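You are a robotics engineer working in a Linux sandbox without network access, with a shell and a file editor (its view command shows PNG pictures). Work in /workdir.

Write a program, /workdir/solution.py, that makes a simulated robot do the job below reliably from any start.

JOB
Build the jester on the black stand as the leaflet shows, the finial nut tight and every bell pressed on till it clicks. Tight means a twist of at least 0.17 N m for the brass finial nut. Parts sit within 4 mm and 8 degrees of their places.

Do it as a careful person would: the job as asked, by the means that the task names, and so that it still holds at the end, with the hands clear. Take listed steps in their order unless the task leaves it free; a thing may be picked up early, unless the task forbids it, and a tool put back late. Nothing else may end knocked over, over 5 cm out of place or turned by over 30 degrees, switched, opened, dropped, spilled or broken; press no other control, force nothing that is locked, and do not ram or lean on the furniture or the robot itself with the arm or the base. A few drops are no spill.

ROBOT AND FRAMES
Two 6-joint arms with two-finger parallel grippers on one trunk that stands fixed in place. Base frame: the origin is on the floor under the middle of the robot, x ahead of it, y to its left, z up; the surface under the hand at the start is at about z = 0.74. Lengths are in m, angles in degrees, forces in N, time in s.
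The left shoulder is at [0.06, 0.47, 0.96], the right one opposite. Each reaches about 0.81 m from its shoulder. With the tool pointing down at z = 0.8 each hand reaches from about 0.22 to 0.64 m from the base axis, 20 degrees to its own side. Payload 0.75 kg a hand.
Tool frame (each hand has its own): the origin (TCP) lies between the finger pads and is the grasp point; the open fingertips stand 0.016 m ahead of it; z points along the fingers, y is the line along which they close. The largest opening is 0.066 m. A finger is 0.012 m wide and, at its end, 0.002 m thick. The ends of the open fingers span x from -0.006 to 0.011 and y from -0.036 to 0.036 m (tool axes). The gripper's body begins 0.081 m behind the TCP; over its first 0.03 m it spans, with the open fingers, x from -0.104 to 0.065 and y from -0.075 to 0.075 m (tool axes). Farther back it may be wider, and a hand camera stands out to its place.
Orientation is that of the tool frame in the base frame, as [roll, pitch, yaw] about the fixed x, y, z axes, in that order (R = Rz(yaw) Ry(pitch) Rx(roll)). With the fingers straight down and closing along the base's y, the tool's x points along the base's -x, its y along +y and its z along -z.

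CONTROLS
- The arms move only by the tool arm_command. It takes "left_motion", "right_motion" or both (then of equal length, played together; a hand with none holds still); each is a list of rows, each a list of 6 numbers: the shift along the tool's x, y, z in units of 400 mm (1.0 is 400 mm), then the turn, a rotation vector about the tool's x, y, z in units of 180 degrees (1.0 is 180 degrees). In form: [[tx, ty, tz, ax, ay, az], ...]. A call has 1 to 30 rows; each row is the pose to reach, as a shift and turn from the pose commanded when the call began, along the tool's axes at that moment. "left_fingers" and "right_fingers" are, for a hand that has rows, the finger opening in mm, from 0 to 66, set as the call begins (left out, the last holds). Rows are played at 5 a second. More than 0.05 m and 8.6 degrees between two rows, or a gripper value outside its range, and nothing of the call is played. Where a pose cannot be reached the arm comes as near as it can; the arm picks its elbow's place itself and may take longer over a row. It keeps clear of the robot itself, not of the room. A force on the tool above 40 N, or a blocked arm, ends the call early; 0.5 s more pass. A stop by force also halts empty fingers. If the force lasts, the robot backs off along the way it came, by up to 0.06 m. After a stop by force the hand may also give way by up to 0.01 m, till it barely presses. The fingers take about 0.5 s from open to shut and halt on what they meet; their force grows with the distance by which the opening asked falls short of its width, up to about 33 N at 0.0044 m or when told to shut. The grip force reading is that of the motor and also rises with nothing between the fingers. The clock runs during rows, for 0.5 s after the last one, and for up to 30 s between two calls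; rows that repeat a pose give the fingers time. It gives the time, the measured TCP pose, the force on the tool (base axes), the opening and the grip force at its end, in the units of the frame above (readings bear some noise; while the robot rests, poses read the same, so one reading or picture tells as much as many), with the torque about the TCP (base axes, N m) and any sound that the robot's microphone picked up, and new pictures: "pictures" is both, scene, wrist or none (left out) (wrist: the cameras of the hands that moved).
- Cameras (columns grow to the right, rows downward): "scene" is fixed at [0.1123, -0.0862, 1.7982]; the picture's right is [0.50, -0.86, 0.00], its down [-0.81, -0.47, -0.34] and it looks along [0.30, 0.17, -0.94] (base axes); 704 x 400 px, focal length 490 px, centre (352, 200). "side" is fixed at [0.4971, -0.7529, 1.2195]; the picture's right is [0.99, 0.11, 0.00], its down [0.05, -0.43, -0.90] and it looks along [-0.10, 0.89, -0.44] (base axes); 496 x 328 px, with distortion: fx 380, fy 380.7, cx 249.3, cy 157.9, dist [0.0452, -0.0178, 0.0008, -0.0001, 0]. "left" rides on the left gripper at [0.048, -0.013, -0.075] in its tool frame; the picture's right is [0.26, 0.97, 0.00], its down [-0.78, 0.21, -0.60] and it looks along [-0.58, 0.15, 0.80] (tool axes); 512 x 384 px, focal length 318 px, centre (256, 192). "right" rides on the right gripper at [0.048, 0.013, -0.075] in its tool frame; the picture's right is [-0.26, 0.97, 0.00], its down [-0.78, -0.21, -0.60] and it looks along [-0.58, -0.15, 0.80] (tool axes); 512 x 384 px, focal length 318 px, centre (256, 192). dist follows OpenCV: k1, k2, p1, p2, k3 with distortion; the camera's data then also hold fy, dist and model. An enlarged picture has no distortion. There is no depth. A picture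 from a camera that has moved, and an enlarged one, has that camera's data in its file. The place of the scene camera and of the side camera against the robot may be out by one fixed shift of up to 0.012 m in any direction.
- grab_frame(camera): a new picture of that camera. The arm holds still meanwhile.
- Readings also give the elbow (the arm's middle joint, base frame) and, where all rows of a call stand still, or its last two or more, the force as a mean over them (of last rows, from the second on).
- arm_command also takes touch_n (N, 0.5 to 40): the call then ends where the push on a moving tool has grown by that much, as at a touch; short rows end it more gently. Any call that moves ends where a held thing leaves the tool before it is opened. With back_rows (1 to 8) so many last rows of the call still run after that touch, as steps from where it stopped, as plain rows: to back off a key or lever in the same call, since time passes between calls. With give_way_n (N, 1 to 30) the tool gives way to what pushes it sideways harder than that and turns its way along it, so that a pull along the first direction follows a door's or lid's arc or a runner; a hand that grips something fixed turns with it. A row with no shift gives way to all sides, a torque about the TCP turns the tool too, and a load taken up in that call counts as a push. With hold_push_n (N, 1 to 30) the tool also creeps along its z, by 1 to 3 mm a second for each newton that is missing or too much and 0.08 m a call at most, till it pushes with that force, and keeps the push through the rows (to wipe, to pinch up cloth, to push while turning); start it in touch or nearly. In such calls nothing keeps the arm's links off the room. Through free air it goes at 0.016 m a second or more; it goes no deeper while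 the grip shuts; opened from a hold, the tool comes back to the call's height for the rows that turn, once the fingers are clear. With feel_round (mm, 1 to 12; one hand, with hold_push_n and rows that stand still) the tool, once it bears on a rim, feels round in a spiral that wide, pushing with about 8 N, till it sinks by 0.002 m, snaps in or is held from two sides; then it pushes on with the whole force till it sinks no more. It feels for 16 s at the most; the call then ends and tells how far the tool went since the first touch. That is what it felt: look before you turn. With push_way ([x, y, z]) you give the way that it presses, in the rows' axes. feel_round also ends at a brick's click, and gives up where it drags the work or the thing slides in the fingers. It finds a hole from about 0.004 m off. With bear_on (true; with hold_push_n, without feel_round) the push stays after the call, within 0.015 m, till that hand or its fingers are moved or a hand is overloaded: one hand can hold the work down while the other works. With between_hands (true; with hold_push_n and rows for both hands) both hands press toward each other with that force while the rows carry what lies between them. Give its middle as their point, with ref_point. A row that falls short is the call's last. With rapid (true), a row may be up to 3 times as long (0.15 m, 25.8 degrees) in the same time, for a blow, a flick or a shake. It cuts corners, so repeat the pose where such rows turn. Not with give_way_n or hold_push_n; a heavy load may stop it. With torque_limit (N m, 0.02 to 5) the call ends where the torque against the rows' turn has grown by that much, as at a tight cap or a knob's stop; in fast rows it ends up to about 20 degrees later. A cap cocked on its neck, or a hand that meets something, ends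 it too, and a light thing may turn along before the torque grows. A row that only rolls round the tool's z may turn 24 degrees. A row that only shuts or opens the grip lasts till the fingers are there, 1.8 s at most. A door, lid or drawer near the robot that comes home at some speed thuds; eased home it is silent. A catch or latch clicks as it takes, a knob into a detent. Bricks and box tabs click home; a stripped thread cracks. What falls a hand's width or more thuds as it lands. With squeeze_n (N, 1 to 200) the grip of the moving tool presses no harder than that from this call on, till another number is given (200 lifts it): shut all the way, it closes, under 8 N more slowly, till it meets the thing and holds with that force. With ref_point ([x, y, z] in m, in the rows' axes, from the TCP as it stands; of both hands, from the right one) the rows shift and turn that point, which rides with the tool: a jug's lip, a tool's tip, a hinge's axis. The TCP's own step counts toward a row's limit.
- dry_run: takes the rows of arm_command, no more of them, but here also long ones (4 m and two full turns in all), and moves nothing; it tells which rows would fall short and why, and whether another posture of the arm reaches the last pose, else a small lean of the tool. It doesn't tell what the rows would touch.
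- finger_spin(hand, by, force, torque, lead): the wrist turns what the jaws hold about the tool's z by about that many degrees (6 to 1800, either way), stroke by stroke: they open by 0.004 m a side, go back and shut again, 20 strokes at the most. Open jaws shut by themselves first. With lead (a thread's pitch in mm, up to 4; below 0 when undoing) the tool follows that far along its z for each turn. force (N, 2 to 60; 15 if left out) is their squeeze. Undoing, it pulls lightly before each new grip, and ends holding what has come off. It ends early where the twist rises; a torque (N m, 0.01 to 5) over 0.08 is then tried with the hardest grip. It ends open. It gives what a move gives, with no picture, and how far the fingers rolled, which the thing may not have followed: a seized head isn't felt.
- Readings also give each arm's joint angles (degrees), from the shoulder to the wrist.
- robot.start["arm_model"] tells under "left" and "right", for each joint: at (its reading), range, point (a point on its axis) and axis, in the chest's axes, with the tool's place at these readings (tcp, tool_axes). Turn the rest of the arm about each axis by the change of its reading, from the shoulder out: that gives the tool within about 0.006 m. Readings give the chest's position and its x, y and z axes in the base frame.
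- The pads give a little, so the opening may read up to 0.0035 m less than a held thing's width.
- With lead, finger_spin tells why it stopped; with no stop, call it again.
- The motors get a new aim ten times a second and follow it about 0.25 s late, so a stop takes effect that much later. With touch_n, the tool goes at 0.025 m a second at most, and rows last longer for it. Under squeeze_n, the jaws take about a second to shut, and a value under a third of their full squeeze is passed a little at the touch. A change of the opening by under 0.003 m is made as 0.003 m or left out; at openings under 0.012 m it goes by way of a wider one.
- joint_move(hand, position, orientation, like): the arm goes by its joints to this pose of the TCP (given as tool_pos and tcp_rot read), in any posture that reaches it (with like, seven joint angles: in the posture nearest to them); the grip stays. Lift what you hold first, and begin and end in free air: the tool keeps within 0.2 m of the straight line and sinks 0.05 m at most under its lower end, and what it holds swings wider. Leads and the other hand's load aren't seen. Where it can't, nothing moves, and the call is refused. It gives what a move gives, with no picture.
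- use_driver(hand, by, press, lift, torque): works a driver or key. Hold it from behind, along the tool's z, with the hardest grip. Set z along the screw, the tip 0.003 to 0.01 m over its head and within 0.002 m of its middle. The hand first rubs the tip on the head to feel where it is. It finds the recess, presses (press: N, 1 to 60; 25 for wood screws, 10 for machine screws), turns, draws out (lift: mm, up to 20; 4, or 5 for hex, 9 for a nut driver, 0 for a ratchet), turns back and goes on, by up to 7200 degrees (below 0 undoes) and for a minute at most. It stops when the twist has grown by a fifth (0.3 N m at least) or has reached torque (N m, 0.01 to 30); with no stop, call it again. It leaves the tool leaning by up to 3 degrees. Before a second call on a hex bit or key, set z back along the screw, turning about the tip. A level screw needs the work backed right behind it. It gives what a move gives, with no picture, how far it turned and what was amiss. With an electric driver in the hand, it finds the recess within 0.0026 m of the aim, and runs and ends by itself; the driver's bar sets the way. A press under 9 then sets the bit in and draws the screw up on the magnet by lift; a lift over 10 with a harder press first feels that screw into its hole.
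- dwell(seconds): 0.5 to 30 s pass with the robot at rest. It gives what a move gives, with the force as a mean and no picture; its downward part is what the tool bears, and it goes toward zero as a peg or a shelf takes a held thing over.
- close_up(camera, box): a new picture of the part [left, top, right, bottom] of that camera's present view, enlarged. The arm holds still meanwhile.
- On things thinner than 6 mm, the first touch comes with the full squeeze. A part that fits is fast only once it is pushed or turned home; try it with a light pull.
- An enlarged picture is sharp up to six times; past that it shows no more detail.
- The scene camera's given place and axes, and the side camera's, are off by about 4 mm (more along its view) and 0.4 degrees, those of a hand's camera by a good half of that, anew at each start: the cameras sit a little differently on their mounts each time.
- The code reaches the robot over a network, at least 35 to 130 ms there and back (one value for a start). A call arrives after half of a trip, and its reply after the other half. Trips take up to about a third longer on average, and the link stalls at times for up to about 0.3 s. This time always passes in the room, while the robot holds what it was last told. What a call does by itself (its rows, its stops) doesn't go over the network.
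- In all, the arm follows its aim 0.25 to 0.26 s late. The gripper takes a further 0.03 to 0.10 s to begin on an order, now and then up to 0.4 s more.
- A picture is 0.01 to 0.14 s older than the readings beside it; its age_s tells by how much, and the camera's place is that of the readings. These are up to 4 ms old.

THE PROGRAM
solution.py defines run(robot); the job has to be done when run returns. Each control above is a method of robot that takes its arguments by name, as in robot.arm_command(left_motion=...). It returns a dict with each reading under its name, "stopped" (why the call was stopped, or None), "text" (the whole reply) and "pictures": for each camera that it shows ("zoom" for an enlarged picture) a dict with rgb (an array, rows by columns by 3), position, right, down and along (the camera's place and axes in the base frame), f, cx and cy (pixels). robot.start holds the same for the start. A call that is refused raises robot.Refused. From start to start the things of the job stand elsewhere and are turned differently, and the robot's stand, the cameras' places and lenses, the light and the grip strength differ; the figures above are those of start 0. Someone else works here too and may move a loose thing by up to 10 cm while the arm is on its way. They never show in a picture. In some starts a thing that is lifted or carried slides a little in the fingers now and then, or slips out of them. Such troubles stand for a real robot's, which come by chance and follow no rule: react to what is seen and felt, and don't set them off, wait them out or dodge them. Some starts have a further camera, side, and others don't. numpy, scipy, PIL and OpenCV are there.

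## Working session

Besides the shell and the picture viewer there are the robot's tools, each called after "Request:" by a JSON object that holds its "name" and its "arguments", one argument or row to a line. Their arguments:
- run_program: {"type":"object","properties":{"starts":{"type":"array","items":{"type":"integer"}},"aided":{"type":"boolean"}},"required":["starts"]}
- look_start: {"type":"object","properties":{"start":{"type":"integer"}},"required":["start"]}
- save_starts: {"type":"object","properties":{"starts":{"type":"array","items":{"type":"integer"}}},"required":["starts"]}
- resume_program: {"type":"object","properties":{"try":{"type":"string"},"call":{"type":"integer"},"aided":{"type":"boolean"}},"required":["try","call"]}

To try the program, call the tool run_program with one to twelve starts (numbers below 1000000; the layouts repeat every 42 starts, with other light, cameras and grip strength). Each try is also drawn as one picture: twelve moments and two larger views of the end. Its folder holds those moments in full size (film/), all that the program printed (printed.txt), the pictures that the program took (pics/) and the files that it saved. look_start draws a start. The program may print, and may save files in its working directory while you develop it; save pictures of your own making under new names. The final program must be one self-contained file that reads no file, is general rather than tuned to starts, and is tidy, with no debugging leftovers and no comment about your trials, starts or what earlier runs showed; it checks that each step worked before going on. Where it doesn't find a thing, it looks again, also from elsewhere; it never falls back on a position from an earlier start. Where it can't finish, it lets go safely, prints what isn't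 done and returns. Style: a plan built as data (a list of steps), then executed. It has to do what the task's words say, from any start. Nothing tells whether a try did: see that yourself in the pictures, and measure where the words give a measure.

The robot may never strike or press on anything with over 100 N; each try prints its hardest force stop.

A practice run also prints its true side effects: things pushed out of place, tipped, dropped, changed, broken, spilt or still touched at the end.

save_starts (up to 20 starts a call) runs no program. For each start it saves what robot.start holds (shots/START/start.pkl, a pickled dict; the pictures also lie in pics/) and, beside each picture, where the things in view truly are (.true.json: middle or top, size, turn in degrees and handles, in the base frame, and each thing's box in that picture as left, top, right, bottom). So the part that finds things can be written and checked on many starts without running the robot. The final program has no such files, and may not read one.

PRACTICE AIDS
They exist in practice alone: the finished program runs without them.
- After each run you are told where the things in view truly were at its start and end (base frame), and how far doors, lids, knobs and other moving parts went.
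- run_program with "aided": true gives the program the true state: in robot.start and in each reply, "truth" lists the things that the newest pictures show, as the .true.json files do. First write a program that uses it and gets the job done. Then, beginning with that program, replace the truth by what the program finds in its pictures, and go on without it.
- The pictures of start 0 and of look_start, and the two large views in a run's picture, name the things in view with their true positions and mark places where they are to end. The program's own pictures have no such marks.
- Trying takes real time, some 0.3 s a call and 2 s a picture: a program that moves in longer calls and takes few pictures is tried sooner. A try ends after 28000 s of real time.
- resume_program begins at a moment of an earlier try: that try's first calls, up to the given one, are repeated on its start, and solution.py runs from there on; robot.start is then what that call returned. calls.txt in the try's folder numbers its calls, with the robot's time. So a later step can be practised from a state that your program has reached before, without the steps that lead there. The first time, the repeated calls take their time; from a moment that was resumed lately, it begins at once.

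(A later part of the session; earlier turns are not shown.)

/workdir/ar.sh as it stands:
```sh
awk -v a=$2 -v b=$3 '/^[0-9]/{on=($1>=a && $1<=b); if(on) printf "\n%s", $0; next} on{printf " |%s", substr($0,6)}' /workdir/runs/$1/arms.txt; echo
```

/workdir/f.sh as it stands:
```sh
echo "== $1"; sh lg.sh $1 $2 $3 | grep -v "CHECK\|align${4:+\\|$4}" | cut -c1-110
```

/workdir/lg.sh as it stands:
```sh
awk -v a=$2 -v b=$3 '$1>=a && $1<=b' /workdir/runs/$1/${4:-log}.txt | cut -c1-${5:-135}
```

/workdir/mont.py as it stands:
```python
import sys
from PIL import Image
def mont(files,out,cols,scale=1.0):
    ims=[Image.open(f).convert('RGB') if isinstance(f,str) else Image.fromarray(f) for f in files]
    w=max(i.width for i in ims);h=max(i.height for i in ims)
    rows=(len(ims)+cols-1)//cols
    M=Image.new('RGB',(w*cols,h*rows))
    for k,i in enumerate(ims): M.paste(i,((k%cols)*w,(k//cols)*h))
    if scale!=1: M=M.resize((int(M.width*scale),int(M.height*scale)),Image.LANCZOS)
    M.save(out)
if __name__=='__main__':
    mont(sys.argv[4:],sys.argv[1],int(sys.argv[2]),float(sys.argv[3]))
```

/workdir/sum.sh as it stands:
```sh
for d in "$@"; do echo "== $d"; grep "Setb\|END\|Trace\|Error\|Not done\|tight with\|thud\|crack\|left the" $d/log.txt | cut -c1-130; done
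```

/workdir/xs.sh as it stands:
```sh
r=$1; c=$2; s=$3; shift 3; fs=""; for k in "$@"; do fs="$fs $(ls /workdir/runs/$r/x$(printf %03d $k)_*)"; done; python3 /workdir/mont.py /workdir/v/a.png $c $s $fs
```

Request:
{"name": "run_program", "arguments": {
  "starts": [0,43,4,5,48,7,50,12,13,14,15,16],
  "aided": true
}}

```text
start 0: the program ran to its end; ended at 3596 s after 1894 calls; force stops 0; side effects: none; picture: runs/037_start0/film.png
truly, at the start (base frame, m): black jester stand middle [0.47, 0.14, 0.827], turned -45.0 degrees; purple ruff middle [0.542, 0.363, 0.757], turned -160.0 degrees; yellow frill middle [0.427, 0.505, 0.755], turned -90.0 degrees; masked jester head middle [0.375, 0.409, 0.777], turned 92.0 degrees; harlequin crown middle [0.38, 0.275, 0.76], turned -70.0 degrees; red horn middle [0.549, -0.268, 0.748], turned 179.0 degrees; green horn middle [0.539, -0.138, 0.796], turned 0.0 degrees; red horn middle [0.601, -0.224, 0.756], turned 68.0 degrees; green horn middle [0.627, -0.192, 0.754], turned -122.0 degrees; brass finial nut middle [0.328, 0.519, 0.762], turned 119.0 degrees; silver bell middle [0.34, 0.16, 0.76], turned -56.0 degrees; gold bell middle [0.34, -0.013, 0.759], turned 38.0 degrees; silver bell middle [0.303, 0.113, 0.76], turned 35.0 degrees; gold bell middle [0.404, -0.241, 0.759], turned 13.0 degrees; silver bell middle [0.303, -0.203, 0.76], turned 14.0 degrees; gold bell middle [0.305, 0.212, 0.759], turned -162.0 degrees
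truly, at the end (base frame, m): black jester stand middle [0.464, 0.146, 0.827], turned -49.0 degrees; purple ruff middle [0.464, 0.147, 0.795], turned -138.0 degrees; yellow frill middle [0.464, 0.147, 0.809], turned -49.0 degrees; masked jester head middle [0.464, 0.147, 0.844], turned 40.0 degrees; harlequin crown middle [0.464, 0.146, 0.883], turned -50.0 degrees; red horn middle [0.495, 0.173, 0.917], turned 40.0 degrees; green horn middle [0.49, 0.115, 0.917], turned -50.0 degrees; red horn middle [0.432, 0.12, 0.917], turned -140.0 degrees; green horn middle [0.438, 0.178, 0.917], turned 130.0 degrees; brass finial nut middle [0.464, 0.146, 0.907], turned 50.0 degrees; silver bell middle [0.521, 0.144, 0.802], turned -32.0 degrees; gold bell middle [0.423, 0.195, 0.963], turned 68.0 degrees; silver bell middle [0.461, 0.09, 0.802], turned 131.0 degrees; gold bell middle [0.512, 0.187, 0.963], turned -33.0 degrees; silver bell middle [0.407, 0.149, 0.802], turned 119.0 degrees; gold bell middle [0.415, 0.105, 0.963], turned -152.0 degrees

start 43: the program ran to its end; ended at 3204 s after 1645 calls; force stops 0; side effects: js holder is still touched; picture: runs/037_start43/film.png
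truly, at the start (base frame, m): black jester stand middle [0.499, -0.028, 0.827], turned -167.0 degrees; purple ruff middle [0.548, 0.216, 0.757], turned 84.0 degrees; yellow frill middle [0.437, 0.401, 0.754], turned 81.0 degrees; masked jester head middle [0.323, 0.238, 0.777], turned 26.0 degrees; harlequin crown middle [0.38, 0.125, 0.76], turned -70.0 degrees; red horn middle [0.502, -0.1, 0.766], turned 149.0 degrees; green horn middle [0.631, -0.18, 0.761], turned 168.0 degrees; red horn middle [0.632, -0.136, 0.754], turned 102.0 degrees; green horn middle [0.663, -0.386, 0.747], turned 32.0 degrees; brass finial nut middle [0.312, 0.16, 0.762], turned -29.0 degrees; silver bell middle [0.335, 0.025, 0.76], turned 13.0 degrees; gold bell middle [0.399, -0.138, 0.759], turned -133.0 degrees; silver bell middle [0.326, -0.335, 0.76], turned -171.0 degrees; gold bell middle [0.321, -0.226, 0.759], turned 180.0 degrees; silver bell middle [0.446, -0.235, 0.76], turned -3.0 degrees; gold bell middle [0.468, -0.435, 0.748], turned -83.0 degrees
truly, at the end (base frame, m): black jester stand middle [0.5, -0.038, 0.827], turned -173.0 degrees; purple ruff middle [0.501, -0.038, 0.795], turned 97.0 degrees; yellow frill middle [0.5, -0.038, 0.809], turned -87.0 degrees; masked jester head middle [0.5, -0.038, 0.844], turned -174.0 degrees; harlequin crown middle [0.5, -0.038, 0.883], turned -85.0 degrees; red horn middle [0.492, -0.141, 0.756], turned -108.0 degrees; green horn middle [0.503, -0.078, 0.917], turned -86.0 degrees; red horn middle [0.541, -0.034, 0.917], turned 5.0 degrees; green horn middle [0.497, 0.002, 0.917], turned 95.0 degrees; brass finial nut middle [0.5, -0.038, 0.907], turned -86.0 degrees; silver bell middle [0.465, -0.083, 0.802], turned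 -8.0 degrees; gold bell middle [0.399, -0.138, 0.759], turned -133.0 degrees; silver bell middle [0.536, 0.007, 0.802], turned -127.0 degrees; gold bell middle [0.321, -0.226, 0.759], turned 180.0 degrees; silver bell middle [0.545, -0.073, 0.802], turned 48.0 degrees; gold bell middle [0.468, -0.435, 0.748], turned -83.0 degrees

start 4: the program ran to its end; ended at 2965 s after 1559 calls; force stops 0; side effects: none; picture: runs/037_start4/film.png
truly, at the start (base frame, m): black jester stand middle [0.41, -0.09, 0.827], turned 170.0 degrees; purple ruff middle [0.562, 0.233, 0.757], turned -180.0 degrees; yellow frill middle [0.427, 0.271, 0.755], turned -80.0 degrees; masked jester head middle [0.32, 0.192, 0.777], turned 75.0 degrees; harlequin crown middle [0.336, 0.073, 0.76], turned -150.0 degrees; red horn middle [0.585, -0.313, 0.756], turned 154.0 degrees; green horn middle [0.522, -0.343, 0.796], turned 0.0 degrees; red horn middle [0.568, -0.037, 0.756], turned 143.0 degrees; green horn middle [0.58, -0.364, 0.756], turned -12.0 degrees; brass finial nut middle [0.481, 0.127, 0.762], turned -133.0 degrees; silver bell middle [0.324, -0.458, 0.76], turned -81.0 degrees; gold bell middle [0.438, -0.458, 0.759], turned -74.0 degrees; silver bell middle [0.422, -0.286, 0.76], turned -145.0 degrees; gold bell middle [0.283, -0.26, 0.759], turned 27.0 degrees; silver bell middle [0.299, -0.117, 0.76], turned -126.0 degrees; gold bell middle [0.356, -0.345, 0.759], turned -6.0 degrees
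truly, at the end (base frame, m): black jester stand middle [0.401, -0.098, 0.827], turned 175.0 degrees; purple ruff middle [0.401, -0.098, 0.795], turned 174.0 degrees; yellow frill middle [0.401, -0.098, 0.809], turned -8.0 degrees; masked jester head middle [0.401, -0.098, 0.844], turned -96.0 degrees; harlequin crown middle [0.401, -0.098, 0.883], turned 173.0 degrees; red horn middle [0.406, -0.057, 0.917], turned 83.0 degrees; green horn middle [0.442, -0.103, 0.917], turned -7.0 degrees; red horn middle [0.396, -0.138, 0.917], turned -97.0 degrees; green horn middle [0.361, -0.092, 0.917], turned 173.0 degrees; brass finial nut middle [0.401, -0.098, 0.907], turned -129.0 degrees; silver bell middle [0.365, -0.054, 0.802], turned -94.0 degrees; gold bell middle [0.393, -0.161, 0.963], turned -36.0 degrees; silver bell middle [0.437, -0.142, 0.802], turned -96.0 degrees; gold bell middle [0.464, -0.105, 0.963], turned 39.0 degrees; silver bell middle [0.357, -0.134, 0.802], turned -142.0 degrees; gold bell middle [0.338, -0.089, 0.963], turned 10.0 degrees

start 5: the program ran to its end; ended at 3299 s after 1714 calls; force stops 0; side effects: none; picture: runs/037_start5/film.png
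truly, at the start (base frame, m): black jester stand middle [0.449, 0.115, 0.827], turned 138.0 degrees; purple ruff middle [0.51, 0.401, 0.757], turned -177.0 degrees; yellow frill middle [0.479, 0.547, 0.753], turned 69.0 degrees; masked jester head middle [0.342, 0.324, 0.777], turned 138.0 degrees; harlequin crown middle [0.297, 0.128, 0.76], turned 163.0 degrees; red horn middle [0.575, 0.046, 0.756], turned 64.0 degrees; green horn middle [0.646, -0.252, 0.747], turned 29.0 degrees; red horn middle [0.592, -0.106, 0.761], turned -102.0 degrees; green horn middle [0.579, -0.153, 0.756], turned -30.0 degrees; brass finial nut middle [0.292, 0.447, 0.762], turned -26.0 degrees; silver bell middle [0.394, -0.242, 0.76], turned 31.0 degrees; gold bell middle [0.291, -0.253, 0.759], turned -25.0 degrees; silver bell middle [0.359, -0.332, 0.75], turned -118.0 degrees; gold bell middle [0.489, -0.272, 0.751], turned 44.0 degrees; silver bell middle [0.349, -0.116, 0.76], turned 78.0 degrees; gold bell middle [0.302, -0.083, 0.759], turned 72.0 degrees
truly, at the end (base frame, m): black jester stand middle [0.445, 0.118, 0.827], turned 131.0 degrees; purple ruff middle [0.445, 0.118, 0.795], turned 40.0 degrees; yellow frill middle [0.445, 0.118, 0.809], turned -48.0 degrees; masked jester head middle [0.445, 0.118, 0.844], turned 131.0 degrees; harlequin crown middle [0.445, 0.118, 0.883], turned 131.0 degrees; red horn middle [0.419, 0.149, 0.917], turned 131.0 degrees; green horn middle [0.414, 0.091, 0.916], turned -139.0 degrees; red horn middle [0.472, 0.087, 0.917], turned -49.0 degrees; green horn middle [0.476, 0.145, 0.917], turned 41.0 degrees; brass finial nut middle [0.445, 0.118, 0.907], turned -83.0 degrees; silver bell middle [0.502, 0.113, 0.802],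 turned -109.0 degrees; gold bell middle [0.486, 0.07, 0.963], turned -116.0 degrees; silver bell middle [0.44, 0.061, 0.802], turned -175.0 degrees; gold bell middle [0.397, 0.077, 0.963], turned 15.0 degrees; silver bell middle [0.388, 0.123, 0.802], turned 130.0 degrees; gold bell middle [0.493, 0.16, 0.963], turned 103.0 degrees

start 48: the program ran to its end; ended at 2825 s after 1515 calls; force stops 0; side effects: none; picture: runs/037_start48/film.png
truly, at the start (base frame, m): black jester stand middle [0.38, 0.08, 0.827], turned 90.0 degrees; purple ruff middle [0.506, 0.289, 0.757], turned 73.0 degrees; yellow frill middle [0.42, 0.436, 0.755], turned -79.0 degrees; masked jester head middle [0.29, 0.356, 0.777], turned -1.0 degrees; harlequin crown middle [0.365, 0.235, 0.76], turned -69.0 degrees; red horn middle [0.585, 0.114, 0.756], turned 145.0 degrees; green horn middle [0.604, -0.244, 0.756], turned -28.0 degrees; red horn middle [0.597, -0.117, 0.756], turned -64.0 degrees; green horn middle [0.547, 0.054, 0.756], turned 8.0 degrees; brass finial nut middle [0.294, 0.18, 0.762], turned 112.0 degrees; silver bell middle [0.476, 0.039, 0.76], turned -90.0 degrees; gold bell middle [0.372, -0.123, 0.759], turned -107.0 degrees; silver bell middle [0.407, -0.034, 0.76], turned -52.0 degrees; gold bell middle [0.362, -0.085, 0.759], turned 140.0 degrees; silver bell middle [0.295, -0.234, 0.76], turned -59.0 degrees; gold bell middle [0.369, -0.325, 0.75], turned 34.0 degrees
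truly, at the end (base frame, m): black jester stand middle [0.377, 0.081, 0.827], turned 89.0 degrees; purple ruff middle [0.378, 0.081, 0.795], turned -1.0 degrees; yellow frill middle [0.377, 0.081, 0.809], turned 178.0 degrees; masked jester head middle [0.377, 0.081, 0.844], turned -92.0 degrees; harlequin crown middle [0.377, 0.081, 0.883], turned -93.0 degrees; red horn middle [0.418, 0.079, 0.916], turned -3.0 degrees; green horn middle [0.375, 0.04, 0.916], turned -93.0 degrees; red horn middle [0.337, 0.083, 0.916], turned 177.0 degrees; green horn middle [0.38, 0.122, 0.917], turned 87.0 degrees; brass finial nut middle [0.377, 0.081, 0.907], turned 62.0 degrees; silver bell middle [0.338, 0.122, 0.802], turned -47.0 degrees; gold bell middle [0.314, 0.084, 0.963], turned -142.0 degrees; silver bell middle [0.419, 0.12, 0.802], turned -76.0 degrees; gold bell middle [0.381, 0.144, 0.963], turned 115.0 degrees; silver bell middle [0.417, 0.04, 0.802], turned -138.0 degrees; gold bell middle [0.441, 0.078, 0.963], turned -36.0 degrees

start 7: the program ran to its end; ended at 2029 s after 1136 calls; force stops 0; side effects: none; picture: runs/037_start7/film.png
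truly, at the start (base frame, m): black jester stand middle [0.456, 0.098, 0.827], turned -46.0 degrees; purple ruff middle [0.506, 0.313, 0.757], turned -46.0 degrees; yellow frill middle [0.426, 0.488, 0.755], turned -81.0 degrees; masked jester head middle [0.359, 0.325, 0.777], turned -46.0 degrees; harlequin crown middle [0.368, 0.234, 0.76], turned -71.0 degrees; red horn middle [0.522, -0.068, 0.796], turned -1.0 degrees; green horn middle [0.576, -0.039, 0.756], turned -52.0 degrees; red horn middle [0.592, 0.028, 0.753], turned 68.0 degrees; green horn middle [0.573, -0.163, 0.756], turned -48.0 degrees; brass finial nut middle [0.332, 0.491, 0.762], turned 100.0 degrees; silver bell middle [0.496, -0.357, 0.749], turned 91.0 degrees; gold bell middle [0.416, -0.217, 0.759], turned -69.0 degrees; silver bell middle [0.308, -0.072, 0.76], turned 3.0 degrees; gold bell middle [0.337, -0.023, 0.759], turned -89.0 degrees; silver bell middle [0.298, -0.153, 0.76], turned 83.0 degrees; gold bell middle [0.313, 0.063, 0.759], turned 103.0 degrees
truly, at the end (base frame, m): black jester stand middle [0.453, 0.1, 0.827], turned -49.0 degrees; purple ruff middle [0.453, 0.1, 0.795], turned -139.0 degrees; yellow frill middle [0.453, 0.101, 0.809], turned 130.0 degrees; masked jester head middle [0.453, 0.1, 0.844], turned -51.0 degrees; harlequin crown middle [0.453, 0.1, 0.883], turned -51.0 degrees; red horn middle [0.54, -0.038, 0.802], turned -3.0 degrees; green horn middle [0.589, -0.035, 0.756], turned -43.0 degrees; red horn middle [0.592, 0.029, 0.752], turned 67.0 degrees; green horn middle [0.583, -0.161, 0.756], turned -46.0 degrees; brass finial nut middle [0.453, 0.1, 0.907], turned 44.0 degrees; gold bell middle [0.416, -0.217, 0.759], turned -69.0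 degrees; silver bell middle [0.458, 0.157, 0.802], turned -4.0 degrees; gold bell middle [0.337, -0.023, 0.759], turned -89.0 degrees; silver bell middle [0.51, 0.096, 0.802], turned 59.0 degrees; gold bell middle [0.313, 0.063, 0.759], turned 103.0 degrees; silver bell middle [0.396, 0.105, 0.802], turned 70.0 degrees

start 50: the program ran to its end; ended at 3503 s after 1886 calls; force stops 0; side effects: none; picture: runs/037_start50/film.png
truly, at the start (base frame, m): black jester stand middle [0.458, -0.025, 0.827], turned -71.0 degrees; purple ruff middle [0.58, 0.301, 0.757], turned 91.0 degrees; yellow frill middle [0.441, 0.396, 0.755], turned -170.0 degrees; masked jester head middle [0.339, 0.278, 0.777], turned 136.0 degrees; harlequin crown middle [0.38, 0.151, 0.76], turned -73.0 degrees; red horn middle [0.574, -0.15, 0.756], turned 166.0 degrees; green horn middle [0.515, -0.357, 0.771], turned 121.0 degrees; red horn middle [0.579, -0.258, 0.756], turned 171.0 degrees; green horn middle [0.61, -0.068, 0.753], turned 137.0 degrees; brass finial nut middle [0.312, 0.365, 0.762], turned -148.0 degrees; silver bell middle [0.329, 0.08, 0.76], turned -78.0 degrees; gold bell middle [0.424, -0.185, 0.759], turned -175.0 degrees; silver bell middle [0.377, -0.38, 0.76], turned 30.0 degrees; gold bell middle [0.282, -0.202, 0.759], turned -30.0 degrees; silver bell middle [0.406, -0.31, 0.76], turned 69.0 degrees; gold bell middle [0.386, -0.152, 0.759], turned 108.0 degrees
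truly, at the end (base frame, m): black jester stand middle [0.462, -0.034, 0.827], turned -83.0 degrees; purple ruff middle [0.462, -0.034, 0.795], turned 97.0 degrees; yellow frill middle [0.462, -0.034, 0.809], turned -84.0 degrees; masked jester head middle [0.462, -0.034, 0.844], turned -175.0 degrees; harlequin crown middle [0.462, -0.034, 0.883], turned 5.0 degrees; red horn middle [0.421, -0.037, 0.917], turned -175.0 degrees; green horn middle [0.458, 0.007, 0.917], turned 95.0 degrees; red horn middle [0.502, -0.031, 0.917], turned 5.0 degrees; green horn middle [0.465, -0.075, 0.917], turned -85.0 degrees; brass finial nut middle [0.462, -0.034, 0.907], turned -101.0 degrees; silver bell middle [0.427, -0.079, 0.802], turned -84.0 degrees; gold bell middle [0.398, -0.039, 0.963], turned -144.0 degrees; silver bell middle [0.497, 0.011, 0.802], turned 81.0 degrees; gold bell middle [0.457, 0.029, 0.963], turned -117.0 degrees; silver bell middle [0.507, -0.069, 0.802], turned 35.0 degrees; gold bell middle [0.467, -0.097, 0.963], turned 111.0 degrees

start 12: the program ran to its end; ended at 3460 s after 1951 calls; force stops 0; side effects: none; picture: runs/037_start12/film.png
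truly, at the start (base frame, m): black jester stand middle [0.46, 0.092, 0.827], turned -47.0 degrees; purple ruff middle [0.524, 0.279, 0.757], turned 170.0 degrees; yellow frill middle [0.433, 0.505, 0.754], turned 117.0 degrees; masked jester head middle [0.366, 0.319, 0.777], turned -47.0 degrees; harlequin crown middle [0.374, 0.229, 0.76], turned -72.0 degrees; red horn middle [0.589, -0.149, 0.756], turned 167.0 degrees; green horn middle [0.612, -0.308, 0.747], turned -39.0 degrees; red horn middle [0.583, -0.036, 0.756], turned 153.0 degrees; green horn middle [0.542, -0.266, 0.772], turned 77.0 degrees; brass finial nut middle [0.328, 0.494, 0.762], turned -170.0 degrees; silver bell middle [0.294, 0.092, 0.76], turned 38.0 degrees; gold bell middle [0.296, -0.095, 0.759], turned 168.0 degrees; silver bell middle [0.427, -0.171, 0.76], turned 62.0 degrees; gold bell middle [0.412, -0.075, 0.759], turned -89.0 degrees; silver bell middle [0.332, -0.018, 0.76], turned 56.0 degrees; gold bell middle [0.294, -0.213, 0.759], turned -47.0 degrees
truly, at the end (base frame, m): black jester stand middle [0.446, 0.103, 0.827], turned -47.0 degrees; purple ruff middle [0.446, 0.103, 0.795], turned 133.0 degrees; yellow frill middle [0.446, 0.103, 0.809], turned -47.0 degrees; masked jester head middle [0.446, 0.103, 0.844], turned -49.0 degrees; harlequin crown middle [0.446, 0.103, 0.883], turned -49.0 degrees; red horn middle [0.477, 0.13, 0.917], turned 41.0 degrees; green horn middle [0.354, -0.005, 0.757], turned 9.0 degrees; red horn middle [0.415, 0.077, 0.917], turned -139.0 degrees; green horn middle [0.472, 0.072, 0.917], turned -49.0 degrees; brass finial nut middle [0.446, 0.103, 0.907], turned 52.0 degrees; silver bell middle [0.444, 0.046, 0.802],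 turned 22.0 degrees; gold bell middle [0.296, -0.095, 0.759], turned 168.0 degrees; silver bell middle [0.389, 0.105, 0.802], turned 146.0 degrees; gold bell middle [0.412, -0.075, 0.759], turned -89.0 degrees; silver bell middle [0.448, 0.16, 0.802], turned 1.0 degrees; gold bell middle [0.294, -0.213, 0.759], turned -47.0 degrees

start 13: the program ran to its end; ended at 3595 s after 1916 calls; force stops 0; side effects: none; picture: runs/037_start13/film.png
truly, at the start (base frame, m): black jester stand middle [0.385, 0.071, 0.827], turned 14.0 degrees; purple ruff middle [0.516, 0.299, 0.757], turned -45.0 degrees; yellow frill middle [0.338, 0.47, 0.755], turned -172.0 degrees; masked jester head middle [0.337, 0.33, 0.777], turned 96.0 degrees; harlequin crown middle [0.38, 0.218, 0.76], turned -70.0 degrees; red horn middle [0.519, -0.316, 0.751], turned 20.0 degrees; green horn middle [0.548, 0.072, 0.756], turned -167.0 degrees; red horn middle [0.681, -0.139, 0.747], turned 57.0 degrees; green horn middle [0.502, 0.037, 0.756], turned 93.0 degrees; brass finial nut middle [0.363, 0.389, 0.762], turned 93.0 degrees; silver bell middle [0.306, -0.229, 0.76], turned -55.0 degrees; gold bell middle [0.349, -0.296, 0.759], turned -162.0 degrees; silver bell middle [0.313, -0.279, 0.76], turned -22.0 degrees; gold bell middle [0.39, -0.22, 0.759], turned 55.0 degrees; silver bell middle [0.336, -0.128, 0.76], turned 63.0 degrees; gold bell middle [0.446, -0.059, 0.759], turned 5.0 degrees
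truly, at the end (base frame, m): black jester stand middle [0.378, 0.072, 0.827], turned 10.0 degrees; purple ruff middle [0.378, 0.073, 0.795], turned -80.0 degrees; yellow frill middle [0.378, 0.072, 0.809], turned -81.0 degrees; masked jester head middle [0.378, 0.072, 0.844], turned 99.0 degrees; harlequin crown middle [0.378, 0.072, 0.883], turned -80.0 degrees; red horn middle [0.385, 0.032, 0.916], turned -80.0 degrees; green horn middle [0.338, 0.066, 0.917], turned -170.0 degrees; red horn middle [0.371, 0.113, 0.917], turned 100.0 degrees; green horn middle [0.418, 0.079, 0.916], turned 10.0 degrees; brass finial nut middle [0.378, 0.072, 0.907], turned 34.0 degrees; silver bell middle [0.346, 0.026, 0.802], turned -35.0 degrees; gold bell middle [0.389, 0.01, 0.963], turned 144.0 degrees; silver bell middle [0.425, 0.04, 0.802], turned -96.0 degrees; gold bell middle [0.367, 0.135, 0.963], turned 38.0 degrees; silver bell middle [0.331, 0.105, 0.802], turned -19.0 degrees; gold bell middle [0.315, 0.062, 0.963], turned 41.0 degrees

start 14: the program ran to its end; ended at 3300 s after 1795 calls; force stops 0; side effects: none; picture: runs/037_start14/film.png
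truly, at the start (base frame, m): black jester stand middle [0.461, 0.044, 0.827], turned 23.0 degrees; purple ruff middle [0.52, 0.243, 0.757], turned 116.0 degrees; yellow frill middle [0.422, 0.47, 0.755], turned -45.0 degrees; masked jester head middle [0.37, 0.267, 0.777], turned -152.0 degrees; harlequin crown middle [0.308, 0.103, 0.76], turned -67.0 degrees; red horn middle [0.592, -0.123, 0.756], turned 8.0 degrees; green horn middle [0.546, -0.323, 0.756], turned -97.0 degrees; red horn middle [0.602, -0.26, 0.751], turned 25.0 degrees; green horn middle [0.546, -0.224, 0.777], turned -163.0 degrees; brass finial nut middle [0.355, 0.379, 0.762], turned 3.0 degrees; silver bell middle [0.318, -0.197, 0.76], turned 142.0 degrees; gold bell middle [0.39, -0.285, 0.759], turned -47.0 degrees; silver bell middle [0.325, -0.301, 0.76], turned -56.0 degrees; gold bell middle [0.359, -0.207, 0.759], turned 39.0 degrees; silver bell middle [0.348, -0.245, 0.76], turned -148.0 degrees; gold bell middle [0.311, -0.039, 0.759], turned 35.0 degrees
truly, at the end (base frame, m): black jester stand middle [0.452, 0.046, 0.827], turned 18.0 degrees; purple ruff middle [0.452, 0.046, 0.795], turned 17.0 degrees; yellow frill middle [0.452, 0.046, 0.809], turned -163.0 degrees; masked jester head middle [0.452, 0.046, 0.844], turned 106.0 degrees; harlequin crown middle [0.452, 0.046, 0.883], turned -74.0 degrees; red horn middle [0.442, 0.085, 0.917], turned 105.0 degrees; green horn middle [0.492, 0.057, 0.917], turned 16.0 degrees; red horn middle [0.463, 0.007, 0.917], turned -74.0 degrees; green horn middle [0.413, 0.035, 0.917], turned -164.0 degrees; brass finial nut middle [0.452, 0.046, 0.907], turned -119.0 degrees; silver bell middle [0.479, 0.096, 0.802], turned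 -150.0 degrees; gold bell middle [0.436, 0.107, 0.963], turned 74.0 degrees; silver bell middle [0.503, 0.019, 0.802], turned 62.0 degrees; gold bell middle [0.469, -0.015, 0.963], turned -62.0 degrees; silver bell middle [0.425, -0.004, 0.802], turned -87.0 degrees; gold bell middle [0.513, 0.063, 0.963], turned 42.0 degrees

start 15: the program ran to its end; ended at 3946 s after 2103 calls; force stops 0; side effects: none; picture: runs/037_start15/film.png
truly, at the start (base frame, m): black jester stand middle [0.456, 0.084, 0.827], turned -45.0 degrees; purple ruff middle [0.555, 0.282, 0.757], turned 90.0 degrees; yellow frill middle [0.381, 0.475, 0.755], turned -107.0 degrees; masked jester head middle [0.43, 0.337, 0.777], turned 125.0 degrees; harlequin crown middle [0.366, 0.219, 0.76], turned -70.0 degrees; red horn middle [0.651, -0.133, 0.747], turned 9.0 degrees; green horn middle [0.565, -0.311, 0.752], turned 97.0 degrees; red horn middle [0.574, -0.075, 0.756], turned 165.0 degrees; green horn middle [0.546, -0.299, 0.772], turned 12.0 degrees; brass finial nut middle [0.295, 0.202, 0.762], turned 58.0 degrees; silver bell middle [0.307, 0.085, 0.76], turned -17.0 degrees; gold bell middle [0.291, -0.11, 0.759], turned -138.0 degrees; silver bell middle [0.407, -0.058, 0.76], turned 127.0 degrees; gold bell middle [0.294, 0.015, 0.759], turned 89.0 degrees; silver bell middle [0.352, -0.059, 0.76], turned 171.0 degrees; gold bell middle [0.438, -0.303, 0.759], turned -63.0 degrees
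truly, at the end (base frame, m): black jester stand middle [0.439, 0.094, 0.827], turned -47.0 degrees; purple ruff middle [0.439, 0.094, 0.795], turned 41.0 degrees; yellow frill middle [0.439, 0.094, 0.809], turned 133.0 degrees; masked jester head middle [0.439, 0.094, 0.844], turned 132.0 degrees; harlequin crown middle [0.439, 0.094, 0.883], turned -49.0 degrees; red horn middle [0.413, 0.125, 0.917], turned 131.0 degrees; green horn middle [0.409, 0.067, 0.917], turned -139.0 degrees; red horn middle [0.466, 0.063, 0.917], turned -49.0 degrees; green horn middle [0.47, 0.121, 0.917], turned 41.0 degrees; brass finial nut middle [0.439, 0.094, 0.907], turned 53.0 degrees; silver bell middle [0.496, 0.09, 0.802], turned -79.0 degrees; gold bell middle [0.392, 0.053, 0.963], turned -107.0 degrees; silver bell middle [0.443, 0.151, 0.802], turned 101.0 degrees; gold bell middle [0.398, 0.142, 0.963], turned 115.0 degrees; silver bell middle [0.383, 0.098, 0.802], turned -170.0 degrees; gold bell middle [0.487, 0.136, 0.963], turned 24.0 degrees

start 16: the program ran to its end; ended at 3266 s after 1716 calls; force stops 0; side effects: none; picture: runs/037_start16/film.png
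truly, at the start (base frame, m): black jester stand middle [0.462, 0.189, 0.827], turned -44.0 degrees; purple ruff middle [0.504, 0.405, 0.757], turned -44.0 degrees; yellow frill middle [0.46, 0.555, 0.755], turned 84.0 degrees; masked jester head middle [0.357, 0.411, 0.777], turned -44.0 degrees; harlequin crown middle [0.311, 0.249, 0.76], turned 14.0 degrees; red horn middle [0.575, 0.058, 0.756], turned -151.0 degrees; green horn middle [0.591, -0.164, 0.756], turned 117.0 degrees; red horn middle [0.576, -0.052, 0.757], turned 150.0 degrees; green horn middle [0.581, -0.23, 0.748], turned -14.0 degrees; brass finial nut middle [0.289, 0.399, 0.762], turned 18.0 degrees; silver bell middle [0.316, 0.157, 0.76], turned 64.0 degrees; gold bell middle [0.293, 0.104, 0.759], turned 31.0 degrees; silver bell middle [0.305, -0.054, 0.76], turned 180.0 degrees; gold bell middle [0.47, -0.251, 0.748], turned 118.0 degrees; silver bell middle [0.31, -0.166, 0.76], turned 45.0 degrees; gold bell middle [0.319, -0.264, 0.748], turned 23.0 degrees
truly, at the end (base frame, m): black jester stand middle [0.461, 0.191, 0.827], turned -43.0 degrees; purple ruff middle [0.461, 0.191, 0.795], turned -43.0 degrees; yellow frill middle [0.461, 0.191, 0.809], turned -44.0 degrees; masked jester head middle [0.461, 0.191, 0.844], turned -44.0 degrees; harlequin crown middle [0.461, 0.191, 0.883], turned 44.0 degrees; red horn middle [0.489, 0.161, 0.916], turned -46.0 degrees; green horn middle [0.432, 0.162, 0.916], turned -136.0 degrees; red horn middle [0.432, 0.22, 0.917], turned 134.0 degrees; green horn middle [0.49, 0.219, 0.916], turned 44.0 degrees; brass finial nut middle [0.461, 0.191, 0.907], turned -1.0 degrees; silver bell middle [0.462, 0.134, 0.802], turned 166.0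 degrees; gold bell middle [0.416, 0.147, 0.963], turned 44.0 degrees; silver bell middle [0.404, 0.189, 0.802], turned -132.0 degrees; gold bell middle [0.417, 0.236, 0.963], turned -168.0 degrees; silver bell middle [0.518, 0.192, 0.802], turned 32.0 degrees; gold bell middle [0.505, 0.145, 0.963], turned -62.0 degrees
```

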